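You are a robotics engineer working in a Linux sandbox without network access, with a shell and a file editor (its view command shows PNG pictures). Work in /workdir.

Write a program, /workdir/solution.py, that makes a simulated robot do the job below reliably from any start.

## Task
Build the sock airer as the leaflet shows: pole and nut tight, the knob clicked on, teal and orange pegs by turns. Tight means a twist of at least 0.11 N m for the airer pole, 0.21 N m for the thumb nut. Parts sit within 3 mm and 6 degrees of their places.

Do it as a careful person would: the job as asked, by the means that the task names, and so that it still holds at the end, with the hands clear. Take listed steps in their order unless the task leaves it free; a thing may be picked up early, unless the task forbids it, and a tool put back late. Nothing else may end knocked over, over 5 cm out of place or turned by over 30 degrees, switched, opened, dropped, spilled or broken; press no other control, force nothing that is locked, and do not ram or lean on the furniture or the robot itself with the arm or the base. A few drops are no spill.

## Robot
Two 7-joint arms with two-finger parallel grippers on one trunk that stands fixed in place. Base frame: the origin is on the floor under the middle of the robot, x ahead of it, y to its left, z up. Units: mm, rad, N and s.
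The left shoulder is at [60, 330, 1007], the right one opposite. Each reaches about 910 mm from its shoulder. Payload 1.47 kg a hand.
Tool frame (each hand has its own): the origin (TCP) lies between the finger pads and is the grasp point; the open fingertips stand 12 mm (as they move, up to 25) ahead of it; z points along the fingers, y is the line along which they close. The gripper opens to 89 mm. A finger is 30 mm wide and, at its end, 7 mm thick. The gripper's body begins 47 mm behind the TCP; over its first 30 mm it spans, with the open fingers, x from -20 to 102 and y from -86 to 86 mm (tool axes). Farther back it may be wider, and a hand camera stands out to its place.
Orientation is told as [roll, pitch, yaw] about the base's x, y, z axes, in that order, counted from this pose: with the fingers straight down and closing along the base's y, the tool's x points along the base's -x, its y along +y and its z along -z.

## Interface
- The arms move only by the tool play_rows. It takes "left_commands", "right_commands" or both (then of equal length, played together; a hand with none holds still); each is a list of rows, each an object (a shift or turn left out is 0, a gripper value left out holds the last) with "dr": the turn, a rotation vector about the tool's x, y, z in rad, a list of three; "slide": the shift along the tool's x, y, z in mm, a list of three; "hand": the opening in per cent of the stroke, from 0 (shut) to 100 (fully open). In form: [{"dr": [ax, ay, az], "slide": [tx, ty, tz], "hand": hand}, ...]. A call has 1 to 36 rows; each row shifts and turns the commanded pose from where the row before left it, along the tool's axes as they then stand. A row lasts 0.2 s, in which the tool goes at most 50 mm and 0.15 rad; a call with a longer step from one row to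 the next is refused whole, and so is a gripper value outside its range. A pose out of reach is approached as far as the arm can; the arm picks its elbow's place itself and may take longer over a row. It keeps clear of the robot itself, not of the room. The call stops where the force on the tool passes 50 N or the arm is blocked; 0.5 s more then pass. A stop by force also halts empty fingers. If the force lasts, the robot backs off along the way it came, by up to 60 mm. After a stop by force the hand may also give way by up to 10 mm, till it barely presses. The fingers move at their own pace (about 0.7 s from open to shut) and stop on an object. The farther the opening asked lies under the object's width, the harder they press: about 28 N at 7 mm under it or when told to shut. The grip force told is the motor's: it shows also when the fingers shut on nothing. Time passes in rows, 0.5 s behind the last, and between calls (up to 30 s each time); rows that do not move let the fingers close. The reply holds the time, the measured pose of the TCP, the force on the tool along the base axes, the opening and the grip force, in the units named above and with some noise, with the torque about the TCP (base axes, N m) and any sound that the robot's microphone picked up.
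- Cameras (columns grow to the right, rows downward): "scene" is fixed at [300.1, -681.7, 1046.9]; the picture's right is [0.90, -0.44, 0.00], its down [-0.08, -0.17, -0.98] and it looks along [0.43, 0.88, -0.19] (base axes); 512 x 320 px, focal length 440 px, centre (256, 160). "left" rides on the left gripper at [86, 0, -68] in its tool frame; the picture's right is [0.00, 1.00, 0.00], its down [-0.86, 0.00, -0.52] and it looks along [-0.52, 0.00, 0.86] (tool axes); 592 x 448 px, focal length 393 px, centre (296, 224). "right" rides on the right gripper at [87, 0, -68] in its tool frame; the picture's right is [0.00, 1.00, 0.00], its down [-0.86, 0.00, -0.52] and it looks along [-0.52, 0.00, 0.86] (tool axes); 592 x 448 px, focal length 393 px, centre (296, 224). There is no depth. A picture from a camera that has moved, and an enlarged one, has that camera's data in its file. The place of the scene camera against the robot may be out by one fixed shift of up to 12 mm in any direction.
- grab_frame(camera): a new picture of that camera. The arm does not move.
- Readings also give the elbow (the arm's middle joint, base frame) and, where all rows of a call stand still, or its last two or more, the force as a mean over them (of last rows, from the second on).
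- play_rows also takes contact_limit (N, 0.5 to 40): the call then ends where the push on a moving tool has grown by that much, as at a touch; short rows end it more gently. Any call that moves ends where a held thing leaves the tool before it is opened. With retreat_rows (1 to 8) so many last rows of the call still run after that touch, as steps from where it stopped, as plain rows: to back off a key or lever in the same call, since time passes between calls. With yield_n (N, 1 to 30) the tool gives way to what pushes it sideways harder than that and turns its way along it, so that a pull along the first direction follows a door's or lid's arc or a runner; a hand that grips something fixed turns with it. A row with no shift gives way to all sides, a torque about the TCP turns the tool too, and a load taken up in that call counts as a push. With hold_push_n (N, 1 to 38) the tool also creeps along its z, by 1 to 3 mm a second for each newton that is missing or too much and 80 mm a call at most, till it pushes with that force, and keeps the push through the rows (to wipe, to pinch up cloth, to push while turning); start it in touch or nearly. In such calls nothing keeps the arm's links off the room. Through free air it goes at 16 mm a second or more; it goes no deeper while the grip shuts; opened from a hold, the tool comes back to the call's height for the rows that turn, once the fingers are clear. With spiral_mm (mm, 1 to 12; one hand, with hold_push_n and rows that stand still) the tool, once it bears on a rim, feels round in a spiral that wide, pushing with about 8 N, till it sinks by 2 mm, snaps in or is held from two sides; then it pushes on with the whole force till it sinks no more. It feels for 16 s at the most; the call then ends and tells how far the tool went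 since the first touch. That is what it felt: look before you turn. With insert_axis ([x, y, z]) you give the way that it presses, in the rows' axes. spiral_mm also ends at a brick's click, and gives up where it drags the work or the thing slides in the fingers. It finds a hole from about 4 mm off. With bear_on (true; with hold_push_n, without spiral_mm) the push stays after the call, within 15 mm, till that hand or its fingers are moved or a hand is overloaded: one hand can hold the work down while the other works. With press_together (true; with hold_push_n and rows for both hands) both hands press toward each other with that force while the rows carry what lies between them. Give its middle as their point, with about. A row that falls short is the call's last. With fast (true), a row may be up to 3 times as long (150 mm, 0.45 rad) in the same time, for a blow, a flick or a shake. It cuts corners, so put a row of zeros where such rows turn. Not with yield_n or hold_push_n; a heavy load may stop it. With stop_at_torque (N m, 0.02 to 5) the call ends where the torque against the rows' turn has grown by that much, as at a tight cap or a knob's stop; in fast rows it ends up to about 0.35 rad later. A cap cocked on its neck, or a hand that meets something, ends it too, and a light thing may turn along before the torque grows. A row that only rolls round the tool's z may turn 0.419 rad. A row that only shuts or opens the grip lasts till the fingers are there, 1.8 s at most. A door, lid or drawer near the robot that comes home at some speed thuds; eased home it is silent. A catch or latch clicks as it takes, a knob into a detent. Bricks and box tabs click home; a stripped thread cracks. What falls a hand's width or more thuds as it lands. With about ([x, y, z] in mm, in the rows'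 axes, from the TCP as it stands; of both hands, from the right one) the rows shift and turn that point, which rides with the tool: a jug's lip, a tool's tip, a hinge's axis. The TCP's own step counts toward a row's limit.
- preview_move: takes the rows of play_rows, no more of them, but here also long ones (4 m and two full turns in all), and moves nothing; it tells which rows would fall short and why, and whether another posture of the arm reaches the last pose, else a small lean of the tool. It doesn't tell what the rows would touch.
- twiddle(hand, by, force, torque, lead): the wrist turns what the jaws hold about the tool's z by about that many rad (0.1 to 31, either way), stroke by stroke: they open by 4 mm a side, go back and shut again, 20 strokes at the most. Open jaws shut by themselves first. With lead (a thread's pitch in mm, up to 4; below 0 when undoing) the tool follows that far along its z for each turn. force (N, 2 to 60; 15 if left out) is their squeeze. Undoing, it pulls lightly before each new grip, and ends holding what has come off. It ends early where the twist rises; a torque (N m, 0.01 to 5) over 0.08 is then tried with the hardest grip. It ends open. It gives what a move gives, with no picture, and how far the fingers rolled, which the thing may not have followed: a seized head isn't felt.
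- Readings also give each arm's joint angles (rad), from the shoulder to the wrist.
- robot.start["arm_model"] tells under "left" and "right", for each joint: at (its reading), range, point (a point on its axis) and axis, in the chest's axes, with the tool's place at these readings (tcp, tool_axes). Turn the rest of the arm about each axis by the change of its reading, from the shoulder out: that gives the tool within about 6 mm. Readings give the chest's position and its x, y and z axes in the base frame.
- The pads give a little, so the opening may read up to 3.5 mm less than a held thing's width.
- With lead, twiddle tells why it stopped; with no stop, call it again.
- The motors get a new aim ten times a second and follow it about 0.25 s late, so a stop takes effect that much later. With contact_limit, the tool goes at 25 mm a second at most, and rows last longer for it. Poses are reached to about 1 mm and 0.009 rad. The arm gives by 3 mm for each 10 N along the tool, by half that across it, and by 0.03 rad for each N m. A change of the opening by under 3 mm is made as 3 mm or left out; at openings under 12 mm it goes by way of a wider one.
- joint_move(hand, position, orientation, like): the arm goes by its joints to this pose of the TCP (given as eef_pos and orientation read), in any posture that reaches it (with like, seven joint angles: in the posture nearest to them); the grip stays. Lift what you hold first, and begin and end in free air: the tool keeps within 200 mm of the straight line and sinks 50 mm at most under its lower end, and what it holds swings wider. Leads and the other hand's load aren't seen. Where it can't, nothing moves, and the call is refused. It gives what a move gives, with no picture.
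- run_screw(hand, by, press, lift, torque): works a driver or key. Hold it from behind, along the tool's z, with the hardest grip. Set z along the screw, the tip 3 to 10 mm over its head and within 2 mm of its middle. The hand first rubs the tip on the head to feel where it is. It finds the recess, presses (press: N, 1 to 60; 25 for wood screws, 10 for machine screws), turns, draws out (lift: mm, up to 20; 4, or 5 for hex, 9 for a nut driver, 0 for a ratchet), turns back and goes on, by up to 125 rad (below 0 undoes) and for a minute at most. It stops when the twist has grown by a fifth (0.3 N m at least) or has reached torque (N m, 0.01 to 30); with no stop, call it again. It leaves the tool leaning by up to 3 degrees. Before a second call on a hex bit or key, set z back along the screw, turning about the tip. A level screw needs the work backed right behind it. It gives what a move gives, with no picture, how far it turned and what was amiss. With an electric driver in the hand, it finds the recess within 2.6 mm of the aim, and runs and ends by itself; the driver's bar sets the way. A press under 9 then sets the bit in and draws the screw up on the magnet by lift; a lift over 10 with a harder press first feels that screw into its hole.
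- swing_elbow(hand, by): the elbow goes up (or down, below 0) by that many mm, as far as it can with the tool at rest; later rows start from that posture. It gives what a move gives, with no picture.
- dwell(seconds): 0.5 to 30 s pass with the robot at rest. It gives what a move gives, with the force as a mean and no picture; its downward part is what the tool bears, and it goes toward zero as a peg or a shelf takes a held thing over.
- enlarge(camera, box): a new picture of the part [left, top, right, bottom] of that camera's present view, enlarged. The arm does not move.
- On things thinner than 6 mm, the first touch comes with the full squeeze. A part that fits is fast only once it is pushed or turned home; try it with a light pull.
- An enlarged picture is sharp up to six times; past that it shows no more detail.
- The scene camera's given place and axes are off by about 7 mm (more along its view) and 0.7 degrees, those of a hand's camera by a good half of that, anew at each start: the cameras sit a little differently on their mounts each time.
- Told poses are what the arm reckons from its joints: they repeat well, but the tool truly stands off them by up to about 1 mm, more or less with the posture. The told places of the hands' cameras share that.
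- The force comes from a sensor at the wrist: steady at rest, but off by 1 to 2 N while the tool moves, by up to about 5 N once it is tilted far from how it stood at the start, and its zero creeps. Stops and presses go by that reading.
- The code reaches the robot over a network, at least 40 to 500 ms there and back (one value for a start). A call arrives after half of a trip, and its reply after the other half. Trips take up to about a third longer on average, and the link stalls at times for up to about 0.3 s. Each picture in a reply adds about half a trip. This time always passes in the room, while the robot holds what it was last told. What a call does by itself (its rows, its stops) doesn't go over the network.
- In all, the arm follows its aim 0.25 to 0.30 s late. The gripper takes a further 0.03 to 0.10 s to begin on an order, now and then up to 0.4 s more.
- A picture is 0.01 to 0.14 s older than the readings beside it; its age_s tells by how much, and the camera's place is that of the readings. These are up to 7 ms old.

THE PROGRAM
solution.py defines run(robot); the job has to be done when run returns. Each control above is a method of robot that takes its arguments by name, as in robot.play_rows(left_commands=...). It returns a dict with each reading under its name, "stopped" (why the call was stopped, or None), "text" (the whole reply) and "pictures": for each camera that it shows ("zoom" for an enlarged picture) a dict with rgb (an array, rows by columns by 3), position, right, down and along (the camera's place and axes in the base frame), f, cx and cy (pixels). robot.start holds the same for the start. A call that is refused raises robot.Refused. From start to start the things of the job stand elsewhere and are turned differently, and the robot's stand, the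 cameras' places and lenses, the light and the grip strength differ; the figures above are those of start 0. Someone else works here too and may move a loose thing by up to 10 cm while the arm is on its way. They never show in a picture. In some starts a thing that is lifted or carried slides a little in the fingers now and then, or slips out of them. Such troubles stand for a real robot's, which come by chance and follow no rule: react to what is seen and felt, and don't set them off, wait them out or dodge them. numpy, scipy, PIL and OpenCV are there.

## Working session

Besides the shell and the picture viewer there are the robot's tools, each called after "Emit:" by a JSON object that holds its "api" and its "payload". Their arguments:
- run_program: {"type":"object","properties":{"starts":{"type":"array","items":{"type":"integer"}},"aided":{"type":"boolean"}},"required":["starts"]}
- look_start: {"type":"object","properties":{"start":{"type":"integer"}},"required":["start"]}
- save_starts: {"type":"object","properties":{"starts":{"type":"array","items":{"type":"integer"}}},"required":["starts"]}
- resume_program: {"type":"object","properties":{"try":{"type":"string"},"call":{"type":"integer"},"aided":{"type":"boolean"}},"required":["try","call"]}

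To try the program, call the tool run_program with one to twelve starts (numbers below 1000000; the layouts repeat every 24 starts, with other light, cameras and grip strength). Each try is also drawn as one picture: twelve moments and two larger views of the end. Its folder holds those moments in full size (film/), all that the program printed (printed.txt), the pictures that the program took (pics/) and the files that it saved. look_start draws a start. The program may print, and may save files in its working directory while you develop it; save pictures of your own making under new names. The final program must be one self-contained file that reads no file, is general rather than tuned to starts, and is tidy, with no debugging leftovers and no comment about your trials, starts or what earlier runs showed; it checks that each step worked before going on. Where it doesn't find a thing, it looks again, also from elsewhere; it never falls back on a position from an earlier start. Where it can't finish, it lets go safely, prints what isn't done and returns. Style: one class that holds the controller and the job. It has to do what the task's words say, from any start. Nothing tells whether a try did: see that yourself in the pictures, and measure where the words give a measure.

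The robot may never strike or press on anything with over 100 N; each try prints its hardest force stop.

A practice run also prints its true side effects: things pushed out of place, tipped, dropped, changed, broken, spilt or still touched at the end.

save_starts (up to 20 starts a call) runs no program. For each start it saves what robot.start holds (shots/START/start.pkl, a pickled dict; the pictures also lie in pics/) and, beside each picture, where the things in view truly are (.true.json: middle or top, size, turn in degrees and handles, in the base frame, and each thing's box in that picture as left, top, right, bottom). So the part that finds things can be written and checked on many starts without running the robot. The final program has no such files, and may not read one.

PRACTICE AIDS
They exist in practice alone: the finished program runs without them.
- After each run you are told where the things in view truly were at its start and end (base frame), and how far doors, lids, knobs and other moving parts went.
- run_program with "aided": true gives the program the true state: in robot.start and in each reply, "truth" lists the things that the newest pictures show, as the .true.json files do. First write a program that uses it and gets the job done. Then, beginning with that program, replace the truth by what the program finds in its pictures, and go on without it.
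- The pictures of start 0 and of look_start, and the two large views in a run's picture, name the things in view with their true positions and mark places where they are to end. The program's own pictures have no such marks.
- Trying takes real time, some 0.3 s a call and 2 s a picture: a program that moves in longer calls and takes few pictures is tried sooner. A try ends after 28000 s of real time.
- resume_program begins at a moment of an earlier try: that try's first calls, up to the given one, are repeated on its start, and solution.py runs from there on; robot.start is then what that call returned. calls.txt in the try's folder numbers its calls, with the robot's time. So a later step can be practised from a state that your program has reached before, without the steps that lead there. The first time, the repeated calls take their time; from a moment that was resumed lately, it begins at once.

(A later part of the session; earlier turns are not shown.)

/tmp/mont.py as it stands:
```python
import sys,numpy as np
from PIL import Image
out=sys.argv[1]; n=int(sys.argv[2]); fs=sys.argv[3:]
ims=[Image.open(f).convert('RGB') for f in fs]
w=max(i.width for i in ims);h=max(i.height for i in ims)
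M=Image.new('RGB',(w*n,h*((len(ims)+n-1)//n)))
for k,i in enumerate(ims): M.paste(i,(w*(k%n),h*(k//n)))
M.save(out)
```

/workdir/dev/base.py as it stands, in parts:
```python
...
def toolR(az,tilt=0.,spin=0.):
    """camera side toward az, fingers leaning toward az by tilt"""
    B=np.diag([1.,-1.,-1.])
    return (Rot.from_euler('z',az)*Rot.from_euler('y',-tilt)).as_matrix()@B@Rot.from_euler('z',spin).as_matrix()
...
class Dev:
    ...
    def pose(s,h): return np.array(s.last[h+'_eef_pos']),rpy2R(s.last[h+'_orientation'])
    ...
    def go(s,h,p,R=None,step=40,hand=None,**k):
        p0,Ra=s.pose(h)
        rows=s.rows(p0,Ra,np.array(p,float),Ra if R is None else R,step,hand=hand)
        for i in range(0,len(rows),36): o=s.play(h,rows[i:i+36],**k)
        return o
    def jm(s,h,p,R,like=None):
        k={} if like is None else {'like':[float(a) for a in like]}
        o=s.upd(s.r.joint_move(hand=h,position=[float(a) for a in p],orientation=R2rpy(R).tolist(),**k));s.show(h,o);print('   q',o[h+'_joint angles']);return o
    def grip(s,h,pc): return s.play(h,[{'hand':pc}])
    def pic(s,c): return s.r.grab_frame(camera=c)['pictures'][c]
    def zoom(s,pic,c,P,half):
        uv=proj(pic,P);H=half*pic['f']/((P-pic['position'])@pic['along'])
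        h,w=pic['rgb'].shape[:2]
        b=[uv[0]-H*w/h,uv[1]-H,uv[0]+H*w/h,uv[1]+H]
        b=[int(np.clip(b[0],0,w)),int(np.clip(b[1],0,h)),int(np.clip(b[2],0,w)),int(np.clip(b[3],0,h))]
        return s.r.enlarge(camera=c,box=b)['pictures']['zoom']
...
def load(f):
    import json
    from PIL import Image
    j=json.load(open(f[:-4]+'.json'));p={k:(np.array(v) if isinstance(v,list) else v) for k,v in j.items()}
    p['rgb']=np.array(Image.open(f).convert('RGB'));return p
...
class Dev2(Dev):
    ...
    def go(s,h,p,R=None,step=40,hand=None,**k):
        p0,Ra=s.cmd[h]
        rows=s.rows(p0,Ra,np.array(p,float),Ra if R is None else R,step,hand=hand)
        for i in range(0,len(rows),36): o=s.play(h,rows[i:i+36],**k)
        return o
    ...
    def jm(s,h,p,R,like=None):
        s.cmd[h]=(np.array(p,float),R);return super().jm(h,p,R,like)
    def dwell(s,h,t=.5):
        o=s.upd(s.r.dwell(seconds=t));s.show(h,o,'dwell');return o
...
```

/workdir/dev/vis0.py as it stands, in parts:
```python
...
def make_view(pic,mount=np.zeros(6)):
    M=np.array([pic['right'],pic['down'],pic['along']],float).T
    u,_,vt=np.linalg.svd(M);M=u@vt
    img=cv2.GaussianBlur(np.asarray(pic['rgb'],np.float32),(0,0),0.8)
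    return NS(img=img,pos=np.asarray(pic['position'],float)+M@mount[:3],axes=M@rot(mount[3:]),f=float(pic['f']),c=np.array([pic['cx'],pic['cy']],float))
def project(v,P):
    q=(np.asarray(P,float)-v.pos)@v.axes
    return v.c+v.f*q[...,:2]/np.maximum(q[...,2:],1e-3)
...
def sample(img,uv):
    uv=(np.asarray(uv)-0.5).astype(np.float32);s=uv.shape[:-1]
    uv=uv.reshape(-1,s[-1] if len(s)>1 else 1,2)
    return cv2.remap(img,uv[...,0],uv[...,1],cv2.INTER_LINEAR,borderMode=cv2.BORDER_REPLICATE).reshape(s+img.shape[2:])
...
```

Emit:
{"api": "resume_program", "payload": {"try": "007_start4", "call": 134, "aided": true}}

```text
start 4: the program ran to its end; ended at 329 s after 39 calls; force stops 0; side effects: airer bush is still touched; picture: runs/008_start4/film.png
truly, at the start (base frame, mm): airer foot middle [714.0, 235.0, 756.0], turned -98.0 degrees; bearing bush middle [824.0, -127.0, 753.0], turned -96.0 degrees; airer hub middle [660.0, 46.0, 752.0], turned -112.0 degrees; airer arm middle [574.0, 493.0, 762.0], turned -95.0 degrees; dolly peg middle [644.0, -147.0, 781.0], turned -58.0 degrees; airer arm middle [616.0, 489.0, 762.0], turned -95.0 degrees; dolly peg middle [665.0, -181.0, 781.0], turned -58.0 degrees; airer arm middle [657.0, 485.0, 762.0], turned -95.0 degrees; dolly peg middle [686.0, -215.0, 781.0], turned -58.0 degrees; airer arm middle [699.0, 481.0, 762.0], turned -95.0 degrees; dolly peg middle [678.0, -126.0, 781.0], turned -58.0 degrees; airer arm middle [741.0, 478.0, 762.0], turned -95.0 degrees; dolly peg middle [699.0, -160.0, 781.0], turned -58.0 degrees; airer arm middle [783.0, 474.0, 762.0], turned -95.0 degrees; dolly peg middle [720.0, -194.0, 781.0], turned -58.0 degrees; clamp disc middle [831.0,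 -62.0, 753.0], turned -96.0 degrees
truly, at the end (base frame, mm): airer foot middle [591.0, 197.0, 756.0], turned -99.0 degrees; bearing bush middle [592.0, 196.0, 922.0], turned -66.0 degrees; airer hub middle [660.0, 46.0, 752.0], turned -112.0 degrees; airer arm middle [574.0, 493.0, 762.0], turned -95.0 degrees; dolly peg middle [643.0, -148.0, 781.0], turned -58.0 degrees; airer arm middle [616.0, 489.0, 762.0], turned -95.0 degrees; dolly peg middle [664.0, -182.0, 781.0], turned -58.0 degrees; airer arm middle [657.0, 485.0, 762.0], turned -95.0 degrees; airer arm middle [699.0, 481.0, 762.0], turned -95.0 degrees; dolly peg middle [677.0, -127.0, 781.0], turned -58.0 degrees; airer arm middle [741.0, 478.0, 762.0], turned -95.0 degrees; dolly peg middle [699.0, -161.0, 781.0], turned -58.0 degrees; airer arm middle [783.0, 474.0, 762.0], turned -95.0 degrees; dolly peg middle [719.0, -195.0, 781.0], turned -58.0 degrees; clamp disc middle [831.0, -62.0, 753.0], turned -96.0 degrees; airer pole middle [591.0, 197.0, 851.0], turned -53.0 degrees
, -0.1] T=[0.01, -0.05, -0.01] w=46.0 g=0.1 
 t=306.4 r p=[818.2, -128.7, 779.1] e=[0.7, -0.7, -0.4] [-2, 4, 2] F=[-0.4, 0.0, -0.1] T=[0.02, -0.04, -0.01] w=46.0 g=0.0 
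 t=308.1 r p=[817.9, -128.6, 778.9] e=[0.4, -0.6, -0.6] [0, -1, -5] F=[-0.4, 0.0, 0.0] T=[0.01, -0.02, -0.01] w=31.6 g=27.6 
 t=309.9 r p=[818.4, -128.9, 839.3] e=[0.9, -0.9, -0.2] [0, 1, -5] F=[-0.4, -0.1, -0.1] T=[0.01, -0.03, 0.0] w=31.6 g=27.5 
   TRUE {'name': 'bearing bush', 'centre': [824.0, -128.0, 813.0], 'size': [32.0, 32.0, 10.0], 'yaw': -96.0, 'tilt': 0, 'foot_top_z': [808.0, 818.0]}
 t=312.2 r p=[818.2, -129.1, 989.4] e=[0.7, -1.1, -0.1] [0, 1, -6] F=[-0.5, -0.3, -0.1] T=[0.03, -0.05, 0.02] w=31.6 g=27.7 
 t=315.8 r p=[559.9, 163.7, 990.3] e=[1.5, -0.9, 0.8] [1, 2, -5] F=[-0.3, -0.2, -0.1] T=[0.03, -0.03, -0.01] w=31.6 g=27.7 
dwell t=317.1 r p=[559.9, 163.7, 990.3] e=[1.5, -0.9, 0.8] [1, 2, -5] F=[-0.3, -0.3, -0.1] T=[0.03, -0.03, -0.01] w=31.6 g=27.6 
   TRUE {'name': 'bearing bush', 'centre': [564.0, 168.0, 964.0], 'size': [32.0, 32.0, 10.0], 'yaw': -66.0, 'tilt': 0, 'foot_top_z': [959.0, 970.0]}
   TRUE {'name': 'airer pole', 'centre': [591.0, 197.0, 851.0], 'size': [18.0, 18.0, 186.0], 'yaw': -53.0, 'tilt': 0, 'foot_top_z': [758.0, 944.0]}
 t=319.9 r p=[588.7, 192.0, 981.2] e=[2.0, -0.8, 1.2] [0, 3, -5] F=[-0.6, -0.2, 0.0] T=[0.03, -0.04, -0.02] w=31.6 g=28.5 
dwell t=321.1 r p=[588.8, 191.9, 981.4] e=[2.1, -0.9, 1.4] [1, 2, -5] F=[-0.5, -0.1, 0.0] T=[0.02, -0.04, -0.02] w=31.6 g=28.0 
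   TRUE {'name': 'bearing bush', 'centre': [593.0, 196.0, 955.0], 'size': [32.0, 32.0, 10.0], 'yaw': -66.0, 'tilt': 0, 'foot_top_z': [950.0, 960.0]}
   TRUE {'name': 'airer pole', 'centre': [591.0, 197.0, 851.0], 'size': [18.0, 18.0, 186.0], 'yaw': -53.0, 'tilt': 0, 'foot_top_z': [758.0, 944.0]}
 t=326.5 r p=[587.5, 192.0, 951.8] e=[0.8, -0.8, 1.8] [1, 2, -5] F=[-0.5, -0.1, 0.3] T=[-0.02, -0.02, -0.03] w=31.6 g=27.8 
 t=328.5 r p=[587.6, 192.0, 948.0] e=[0.9, -0.8, 28.0] [7, 2, -2] F=[-0.6, 0.0, 1.1] T=[0.02, -0.03, -0.04] w=31.6 g=27.9 ["stopped in row 6 (right hand): the force on the tool changed by as much as was asked; the commanded pose now lies on the row's line, as far along as the tool got"]
   TRUE {'name': 'bearing bush', 'centre': [592.0, 196.0, 922.0], 'size': [32.0, 32.0, 10.0], 'yaw': -66.0, 'tilt': 0, 'foot_top_z': [917.0, 927.0]}
   TRUE {'name': 'airer pole', 'centre': [591.0, 197.0, 851.0], 'size': [18.0, 18.0, 186.0], 'yaw': -53.0, 'tilt': 0, 'foot_top_z': [758.0, 944.0]}
```

```bash
cd /workdir; grep -v "^   TRUE" runs/008_start4/printed.txt | cut -c1-200 | sed -n 6,14p; grep TRUE runs/008_start4/printed.txt | head -2;  python3 /tmp/mont.py /tmp/a.png 4 $(ls runs/008_start4/pics/*.png | grep -v 000_ | grep -v scene | grep -v left| tail -n 13 | sed 3d); ls runs/008_start4/pics/*.png | xargs -n1 basename | tr '\n' ' '; python3 -c "
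from PIL import Image
i=Image.open('/tmp/a.png');i.resize((i.width*2//3,i.height*2//3),Image.LANCZOS).save('/tmp/a.png')"
```

```text
 t=288.2 l p=[558.2, 450.0, 1000.1] e=[-1.8, -0.0, 0.1] [4, 1, 7] F=[0.7, 0.0, 1.3] T=[0.02, 0.2, 0.0] w=17.2 g=0.1 
 t=289.6 r p=[480.1, -129.7, 999.7] e=[0.1, 0.3, -0.3] [2, -2, -7] F=[-0.6, 0.2, 0.3] T=[-0.01, -0.03, -0.03] w=88.4 g=0.1 
 t=291.8 r p=[489.8, -89.4, 830.7] e=[-0.2, 0.6, 0.7] [-2, -3, -4] F=[-0.5, -0.5, 0.1] T=[0.03, -0.02, 0.02] w=88.4 g=0.0 
 t=295.3 r p=[519.6, -99.7, 1000.4] e=[-0.4, 0.3, 0.4] [1, -3, -2] F=[-0.5, -0.2, 0.4] T=[0.02, -0.01, 0.01] w=88.4 g=0.1 
 t=298.0 r p=[818.3, -128.3, 899.2] e=[0.1, 0.2, -0.8] [0, 1, 2] F=[-0.3, 0.4, 0.5] T=[-0.04, 0.02, -0.02] w=46.0 g=0.1 
 t=300.2 r p=[818.6, -128.2, 784.7] e=[0.4, 0.3, -0.3] [-1, -1, 0] F=[-0.4, -0.4, 0.1] T=[0.03, -0.02, 0.04] w=46.0 g=0.1 
 t=303.5 r p=[817.5, -128.0, 777.5] e=[-0.7, 0.5, 12.5] [-2, 9, 4] F=[-0.4, 0.0, -0.3] T=[0.01, -0.06, -0.02] w=46.0 g=0.0 ["stopped in row 11 (right hand): the force on the tool changed by as much as
dwell t=304.7 r p=[818.4, -128.9, 778.0] e=[0.9, -0.9, 0.5] [-2, 4, 2] F=[-0.5, 0.0, -0.1] T=[0.01, -0.05, -0.01] w=46.0 g=0.1 
 t=306.4 r p=[818.2, -128.7, 779.1] e=[0.7, -0.7, -0.4] [-2, 4, 2] F=[-0.4, 0.0, -0.1] T=[0.02, -0.04, -0.01] w=46.0 g=0.0 
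   TRUE {'name': 'thumb nut', 'centre': [549.0, 30.0, 747.0], 'size': [30.0, 30.0, 14.0], 'yaw': -112.0, 'tilt': 0, 'foot_top_z': [740.0, 754.0]}
   TRUE {'name': 'bearing bush', 'centre': [824.0, -128.0, 813.0], 'size': [32.0, 32.0, 10.0], 'yaw': -96.0, 'tilt': 0, 'foot_top_z': [808.0, 818.0]}
163_zoom.png 168_left.png 169_zoom.png 171_left.png 172_zoom.png 177_right.png 178_zoom.png 179_zoom.png 183_right.png 190_right.png 191_zoom.png 195_right.png 196_zoom.png 200_right.png 201_zoom.png 204_scene.png 205_zoom.png 
```

View /tmp/a.png

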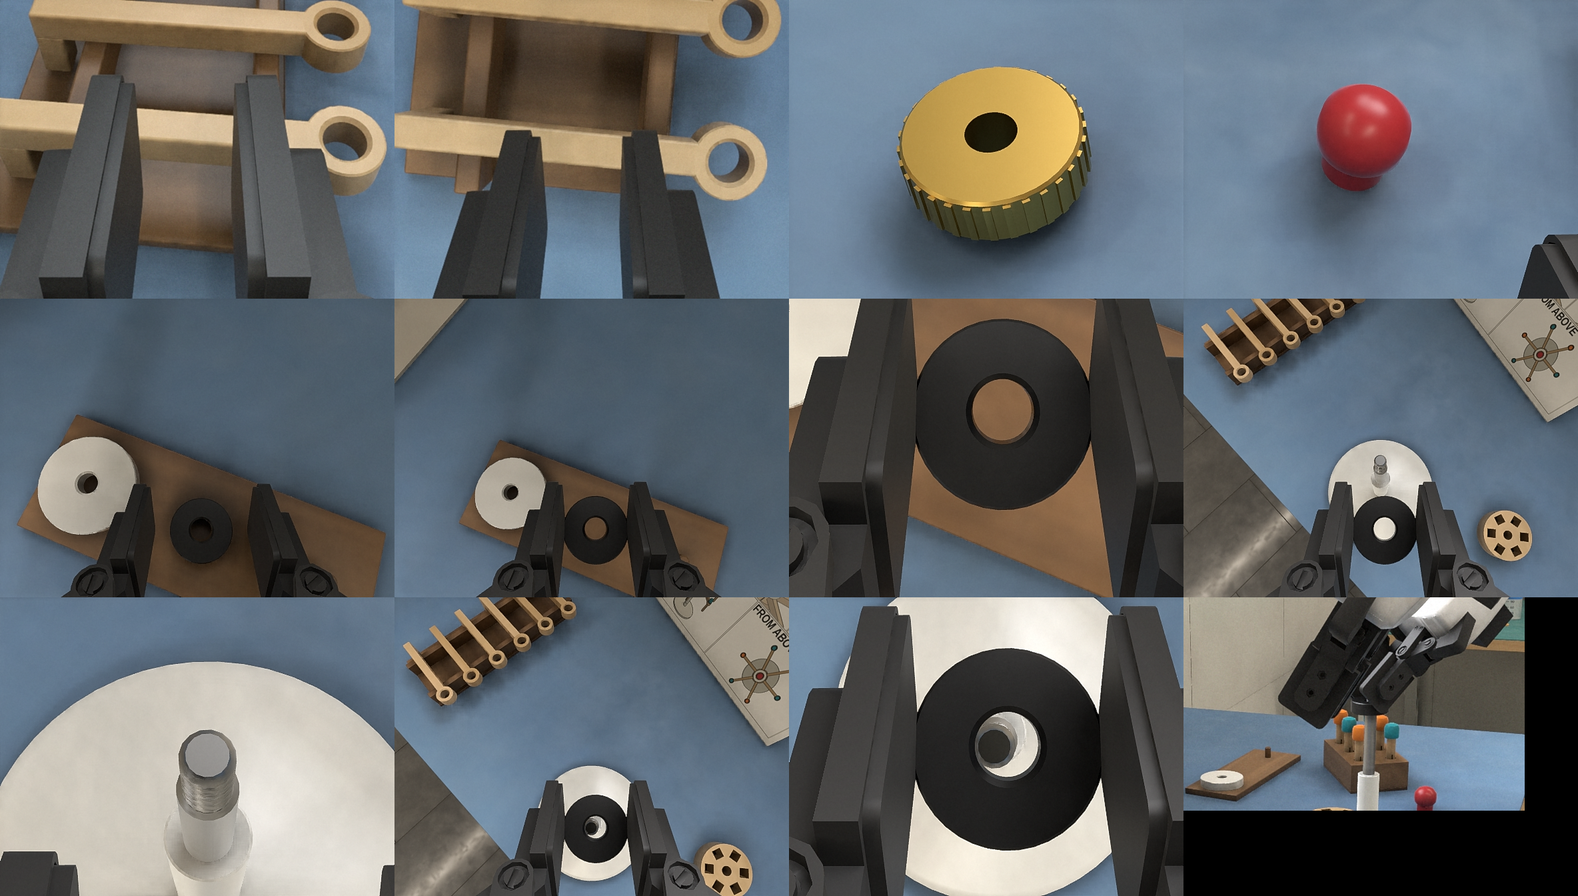

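```bash
cd /workdir
cat > solution.py <<'E'
import sys;sys.path.insert(0,'/workdir/dev')
from base import *
def run(robot):
    d=Dev2(robot);L=[]
    P=np.array([560,-150,1000.])
    d.jm('right',P,toolR(0,0),like=[.3,0,0,1.5,0,1.2,0])
    # left camera looks along -y
    al=np.array([.15,-1,0.]);al/=np.linalg.norm(al)
    R=toolR(np.arctan2(al[1],al[0]),np.pi/2+.5438)
    cam=P+[0,0,130]-al*480
    p=cam-R@np.array([87,0,-68.])
    try: d.jm('left',p,R)
    except robot.Refused as e:
        print(e);R=toolR(np.arctan2(al[1],al[0]),np.pi/2-.5438,np.pi);p=cam-R@np.array([87,0,-68.]);d.jm('left',p,R)
    a=np.arctan2(al[1],al[0])+np.pi/2
    for sp,op in ((0,100),(0,15),(np.pi/2,100),(np.pi/2,50),(np.pi/2,15)):
        d.go('right',P,toolR(a-sp,0),hand=op);d.grip('right',op);o=d.dwell('right')
        r=d.pic('left');z=d.zoom(r,'left',P+[0,0,60],100)
        L.append((r,z,d.pose('right')))
    pickle.dump(L,open('g.pkl','wb'))
E
```

```text
(no output)
```

Emit:
{"api": "run_program", "payload": {"starts": [4]}}

```text
start 4: the program ran to its end; ended at 32 s after 28 calls; force stops 0; side effects: none; picture: runs/009_start4/film.png
truly, at the start (base frame, mm): airer foot middle [714.0, 235.0, 756.0], turned -98.0 degrees; bearing bush middle [824.0, -127.0, 753.0], turned -96.0 degrees; airer hub middle [660.0, 46.0, 752.0], turned -112.0 degrees; airer arm middle [574.0, 493.0, 762.0], turned -95.0 degrees; dolly peg middle [644.0, -147.0, 781.0], turned -58.0 degrees; airer arm middle [616.0, 489.0, 762.0], turned -95.0 degrees; dolly peg middle [665.0, -181.0, 781.0], turned -58.0 degrees; airer arm middle [657.0, 485.0, 762.0], turned -95.0 degrees; dolly peg middle [686.0, -215.0, 781.0], turned -58.0 degrees; airer arm middle [699.0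, 481.0, 762.0], turned -95.0 degrees; dolly peg middle [678.0, -126.0, 781.0], turned -58.0 degrees; airer arm middle [741.0, 478.0, 762.0], turned -95.0 degrees; dolly peg middle [699.0, -160.0, 781.0], turned -58.0 degrees; airer arm middle [783.0, 474.0, 762.0], turned -95.0 degrees; dolly peg middle [720.0, -194.0, 781.0], turned -58.0 degrees; clamp disc middle [831.0, -62.0, 753.0], turned -96.0 degrees
truly, at the end (base frame, mm): airer foot middle [714.0, 235.0, 756.0], turned -98.0 degrees; bearing bush middle [824.0, -127.0, 753.0], turned -96.0 degrees; airer hub middle [660.0, 46.0, 752.0], turned -112.0 degrees; airer arm middle [574.0, 493.0, 762.0], turned -95.0 degrees; dolly peg middle [644.0, -147.0, 781.0], turned -58.0 degrees; airer arm middle [616.0, 489.0, 762.0], turned -95.0 degrees; dolly peg middle [665.0, -181.0, 781.0], turned -58.0 degrees; airer arm middle [657.0, 485.0, 762.0], turned -95.0 degrees; dolly peg middle [686.0, -215.0, 781.0], turned -58.0 degrees; airer arm middle [699.0, 481.0, 762.0], turned -95.0 degrees; dolly peg middle [678.0, -126.0, 781.0], turned -58.0 degrees; airer arm middle [741.0, 478.0, 762.0], turned -95.0 degrees; dolly peg middle [699.0, -160.0, 781.0], turned -58.0 degrees; airer arm middle [783.0, 474.0, 762.0], turned -95.0 degrees; dolly peg middle [720.0, -194.0, 781.0], turned -58.0 degrees; clamp disc middle [831.0, -62.0, 753.0], turned -96.0 degrees
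 t=4.1 r p=[559.8, -149.9, 999.9] e=[-0.2, 0.1, -0.1] [2, 2, 4] F=[0.1, 0.0, 0.3] T=[0.0, -0.01, 0.01] w=88.8 g=0.2 
   q [0.534, 0.192, -0.209, 1.714, 0.045, 1.241, 0.311]
it found no way there; nothing moved
 t=9.5 l p=[503.7, 222.8, 1168.6] e=[-0.4, 0.2, -0.7] [3, -2, 2] F=[-1.8, -0.4, 0.4] T=[0.09, -0.12, 0.18] w=88.8 g=0.1 
   q [-0.325, -0.183, 0.079, 1.957, 1.031, 1.55, 1.344]
 t=10.7 r p=[559.8, -150.0, 999.9] e=[-0.2, 0.0, -0.1] [2, 2, 1] F=[0.0, -0.1, 0.1] T=[0.01, -0.01, 0.02] w=88.8 g=0.2 
 t=11.6 r p=[559.8, -150.0, 999.9] e=[-0.2, 0.0, -0.1] [2, 2, 0] F=[-0.1, 0.0, 0.1] T=[0.01, -0.02, 0.02] w=88.8 g=0.1 
dwell t=12.8 r p=[559.8, -150.0, 999.9] e=[-0.2, 0.0, -0.1] [2, 2, 0] F=[0.0, 0.0, 0.1] T=[0.0, 0.0, 0.01] w=88.8 g=0.0 
 t=15.0 r p=[559.8, -150.0, 999.8] e=[-0.2, 0.0, -0.2] [2, 2, 0] F=[0.0, 0.0, 0.1] T=[0.01, -0.01, 0.02] w=12.8 g=0.0 
 t=15.9 r p=[559.8, -150.0, 999.9] e=[-0.2, 0.0, -0.1] [2, 2, 0] F=[0.0, 0.0, 0.0] T=[0.0, -0.02, 0.02] w=12.8 g=0.0 
dwell t=17.2 r p=[559.8, -150.0, 999.8] e=[-0.2, 0.0, -0.2] [2, 2, 0] F=[0.0, 0.0, 0.2] T=[0.0, 0.0, 0.02] w=12.8 g=0.0 
 t=20.9 r p=[559.6, -150.0, 999.9] e=[-0.4, 0.0, -0.1] [3, -4, -1] F=[0.0, -0.2, 0.3] T=[0.01, -0.01, 0.01] w=88.8 g=0.1 
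 t=21.9 r p=[559.7, -149.9, 1000.0] e=[-0.3, 0.1, 0.0] [2, -3, 2] F=[0.0, -0.2, 0.3] T=[0.02, -0.01, 0.0] w=88.8 g=0.1 
dwell t=23.1 r p=[559.7, -150.0, 1000.0] e=[-0.3, 0.0, 0.0] [2, -3, 2] F=[0.0, -0.2, 0.3] T=[0.02, -0.01, 0.01] w=88.8 g=0.2 
 t=25.1 r p=[559.7, -149.9, 1000.0] e=[-0.3, 0.1, 0.0] [2, -3, 2] F=[-0.1, -0.1, 0.3] T=[0.01, -0.02, 0.01] w=44.4 g=0.0 
 t=26.1 r p=[559.6, -149.9, 1000.0] e=[-0.4, 0.1, 0.0] [2, -3, 2] F=[0.0, -0.2, 0.2] T=[0.02, -0.01, 0.0] w=44.4 g=0.2 
dwell t=27.3 r p=[559.7, -150.0, 1000.0] e=[-0.3, 0.0, 0.0] [2, -3, 2] F=[-0.1, -0.2, 0.3] T=[0.02, -0.01, 0.01] w=44.4 g=0.0 
 t=29.2 r p=[559.7, -149.9, 1000.0] e=[-0.3, 0.1, 0.0] [2, -3, 2] F=[-0.1, -0.2, 0.3] T=[0.02, -0.01, 0.01] w=13.2 g=0.0 
 t=30.2 r p=[559.6, -149.9, 1000.0] e=[-0.4, 0.1, 0.0] [2, -3, 2] F=[0.0, -0.2, 0.2] T=[0.02, -0.01, 0.01] w=13.2 g=0.0 
dwell t=31.4 r p=[559.7, -149.9, 1000.0] e=[-0.3, 0.1, 0.0] [2, -3, 2] F=[0.0, -0.2, 0.3] T=[0.02, 0.0, 0.01] w=13.2 g=0.0
```

```bash
cd /workdir; cat >> dev/vis0.py <<'E'
MOUNT4={'right':np.array([-2.16,-1.8,-1.8,-.00172,.00374,-.00042]),'left':np.array([3.5,2.4,14.7,-.00367,.00309,.00052])}
def plane_grid(v,O,U,W,u0,u1,w0,w1,res,step,gain=1.):
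    u=np.arange(u0,u1,res);w=np.arange(w1,w0,-res)
    P=np.asarray(O,float)+u[None,:,None]*U+w[:,None,None]*W
    im=np.clip(255*(sample(v.img,project(v,P))/255)**(1/gain),0,255).astype(np.uint8).copy();g=im.copy()
    for a in np.arange(np.ceil(u0/step)*step,u1,step):
        x=int(round((a-u0)/res));cv2.line(g,(x,0),(x,len(w)),(255,255,0),1);cv2.putText(im,'%d'%a,(x+1,10),0,.33,(255,0,0));cv2.putText(g,'%d'%a,(x+1,10),0,.33,(255,0,0))
    for a in np.arange(np.ceil(w0/step)*step,w1,step):
        y=int(round((w1-a)/res));cv2.line(g,(0,y),(len(u),y),(255,255,0),1);cv2.putText(im,'%d'%a,(0,y-1),0,.33,(255,0,0));cv2.putText(g,'%d'%a,(0,y-1),0,.33,(255,0,0))
    return cv2.addWeighted(im,.7,g,.3,0)
E
cat > /tmp/o.py <<'E'
import sys;sys.path.insert(0,'/workdir/dev')
from vis0 import *
import pickle
from PIL import Image
L=pickle.load(open('/workdir/runs/009_start4/g.pkl','rb'))
ims=[]
for i,(r,z,(p,R)) in enumerate(L):
    U=R[:,0] if i<2 else R[:,1]
    if i==0: continue
    v=make_view(r,MOUNT4['left']);a=plane_grid(v,p,U,-R[:,2],-120,120,130,320,.6,20,1.5)
    v=make_view(z,MOUNT4['left']);b=plane_grid(v,p,U,-R[:,2],-120,120,-35,130,.6,20,1.5)
    ims.append(np.vstack([a,b]))
Image.fromarray(np.hstack(ims)).save('/tmp/a.png')
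E
python3 /tmp/o.py
```

```text
(no output)
```

View /tmp/a.png

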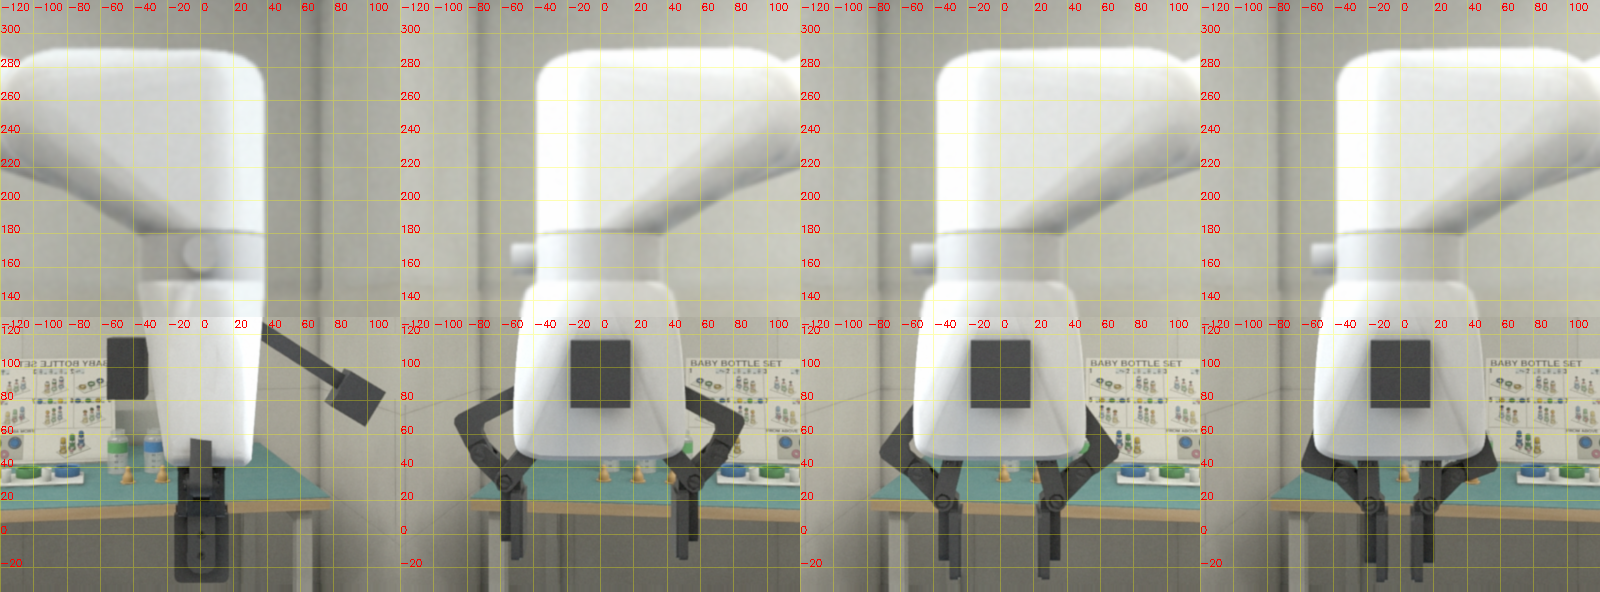

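```bash
cd /workdir
cat > /tmp/o.py <<'E'
import sys;sys.path.insert(0,'/workdir/dev')
from vis0 import *
from base import load
from PIL import Image
def side(f,h,P,u,w0,w1,res,step):
    v=make_view(load('/workdir/runs/'+f),MOUNT4[h]);P=np.array([P[0],P[1],0.]);d=P-v.pos;d[2]=0;d/=np.linalg.norm(d)
    return plane_grid(v,P,np.array([d[1],-d[0],0]),np.array([0,0,1.]),-u,u,w0,w1,res,step,1.3)
ims=[side('006_start4/pics/102_zoom.png','right',(817.3,-191.7),16,840,940,.125,5),
 side('006_start4/pics/105_zoom.png','right',(720,-194),16,765,830,.125,5),
 side('008_start4/pics/179_zoom.png','right',(585,-75),40,725,790,.125,5)]
v=make_view(load('/workdir/runs/004_start4/pics/025_left.png'),MOUNT4['left'])
a=np.radians(-95.3);U=np.array([np.cos(a),np.sin(a),0]);W=np.array([-U[1],U[0],0])
b=plane_grid(v,[657.4,485.2,777],U,W,-62,62,-16,16,.1,5,1)
H=max(i.shape[0] for i in ims);top=np.hstack([np.pad(i,((0,H-i.shape[0]),(0,0),(0,0))) for i in ims])
Wd=max(top.shape[1],b.shape[1])
Image.fromarray(np.vstack([np.pad(i,((0,0),(0,Wd-i.shape[1]),(0,0))) for i in (top,b)])).save('/tmp/a.png')
E
python3 /tmp/o.py
```

```text
(no output)
```

View /tmp/a.png

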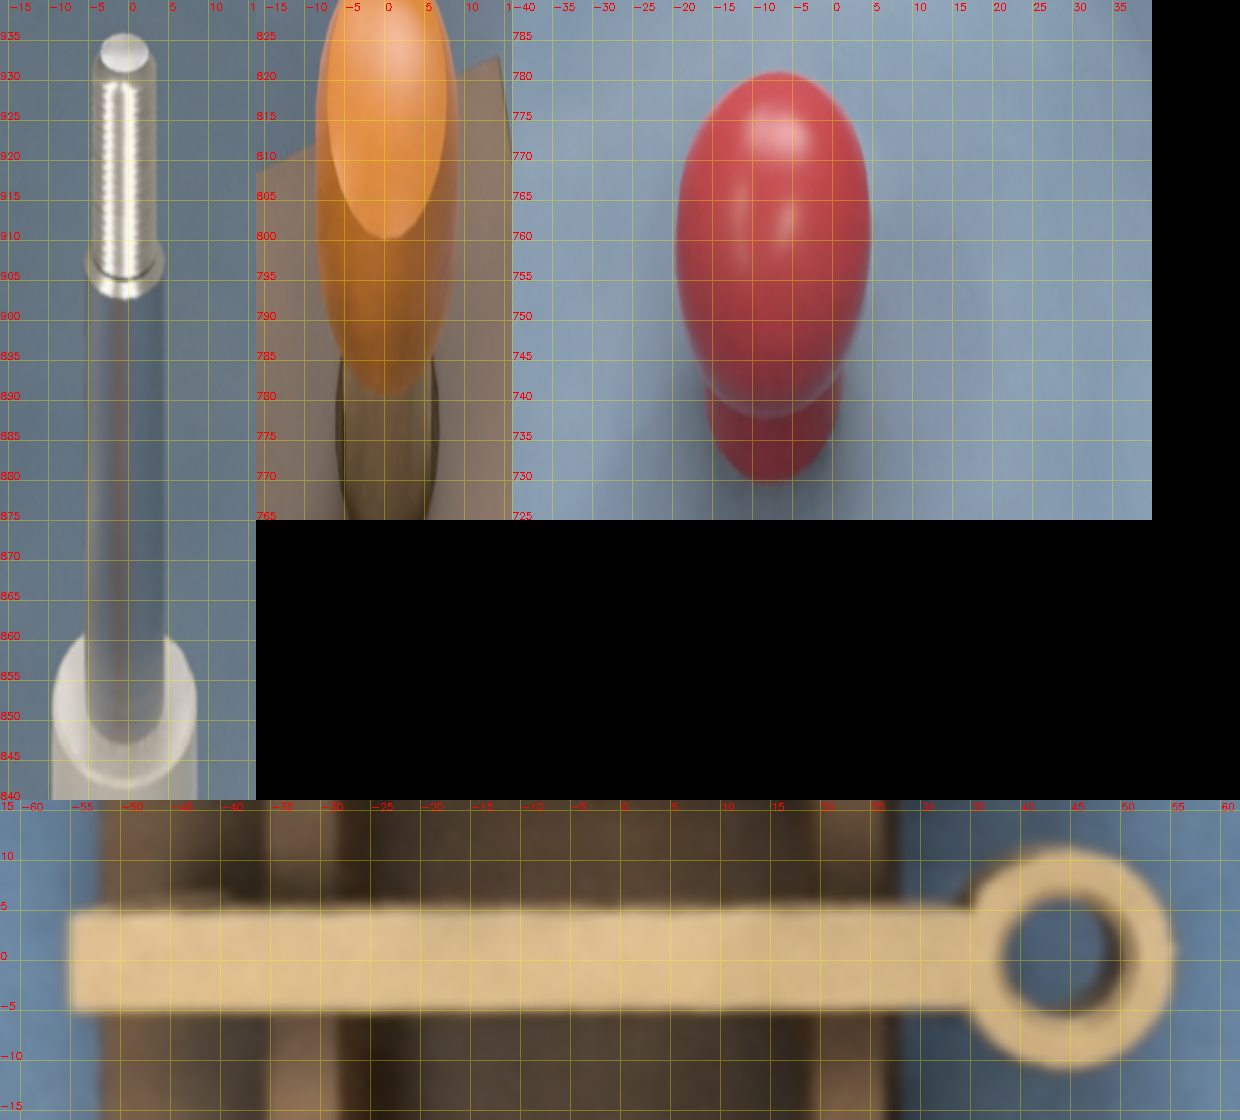

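```bash
cd /workdir
cat > dev/p1_geom.py <<'E'
"""Builds the sock airer: foot, pole, bush, hub, six arms, disc, nut, knob and six pegs."""
from types import SimpleNamespace

import cv2
import numpy as np
from scipy.ndimage import gaussian_filter1d
from scipy.spatial.transform import Rotation

UP = np.array([0.0, 0.0, 1.0])
HANDS = ("left", "right")
TABLE = 740.0

# The arm: shoulder to wrist when stretched, and where the wrist lies from the TCP.
ARM_SPAN, WRIST_BACK, WRIST_ASIDE = 649.0, 247.0, 76.0
STROKE = 88.8
LOOK_DOWN = 0.544  # with the tool leaning by this, its camera looks straight down


# ---------------------------------------------------------------- geometry

def rot(vector):
    return Rotation.from_rotvec(np.asarray(vector, float)).as_matrix()


def rotvec(matrix):
    return Rotation.from_matrix(matrix).as_rotvec()


def yawed(angle):
    return rot([0.0, 0.0, angle])


def unit(vector):
    vector = np.asarray(vector, float)
    return vector / (np.linalg.norm(vector, axis=-1, keepdims=True) + 1e-12)


def toward(angle):
    return np.array([np.cos(angle), np.sin(angle), 0.0])


def bearing(vector):
    return float(np.arctan2(vector[1], vector[0]))


def wrap(angle, period=2 * np.pi):
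    return (angle + period / 2) % period - period / 2


def level(point, z):
    return np.array([point[0], point[1], z], float)


def apart(a, b):
    """Distance seen from above."""
    return float(np.hypot(a[0] - b[0], a[1] - b[1]))


def swing(a, b):
    """The shortest turn, as a rotation vector, that takes direction a to direction b."""
    axis = np.cross(a, b)
    return unit(axis) * np.arctan2(np.linalg.norm(axis), np.dot(a, b))


def attitude(heading, lean=0.0, lean_to=None):
    """Tool axes: fingers down, camera toward heading, then leaning so that the fingers point toward lean_to."""
    lean_to = heading if lean_to is None else lean_to
    return rot(-lean * toward(lean_to + np.pi / 2)) @ yawed(heading) @ np.diag([1.0, -1.0, -1.0])


def lean_and_heading(axes):
    lean = swing(-UP, axes[:, 2])
    return lean, bearing((rot(-lean) @ axes)[:, 0])


def wrist_point(shoulder, position, axes):
    behind = position - WRIST_BACK * axes[:, 2]
    aside = shoulder - behind
    return behind + WRIST_ASIDE * unit(aside - (aside @ axes[:, 2]) * axes[:, 2])


def spare_reach(shoulder, position, axes):
    return ARM_SPAN - np.linalg.norm(wrist_point(shoulder, position, axes) - shoulder)

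E
cat > /tmp/sv.py <<'E'
import sys;sys.path.insert(0,'/workdir/dev')
from base import *
def run(robot):
    d=Dev2(robot);d.show=lambda *a:None
    L=[]
    def at(h,cam,tilt,az=0.):
        R=toolR(az,tilt);return np.array(cam,float)-R@np.array([87,0,-68.]),R
    p,R=at('left',(640,350,1160),.544);d.jm('left',p,R,like=[0,0,0,1.5,0,1.,0])
    p,R=at('right',(650,-50,1160),.6,.2);d.jm('right',p,R,like=[0.3,0,0,1.5,0,1.,0])
    L+=[d.pic('left'),d.pic('right')]
    d.go('right',*at('right',(690,-150,1080),.9,.3));L+=[d.pic('right')]
    d.go('left',*at('left',(620,130,1080),.544,-.3));L+=[d.pic('left')]
    pickle.dump(L,open('sv.pkl','wb'))
E
cp /tmp/sv.py solution.py
```

```text
(no output)
```

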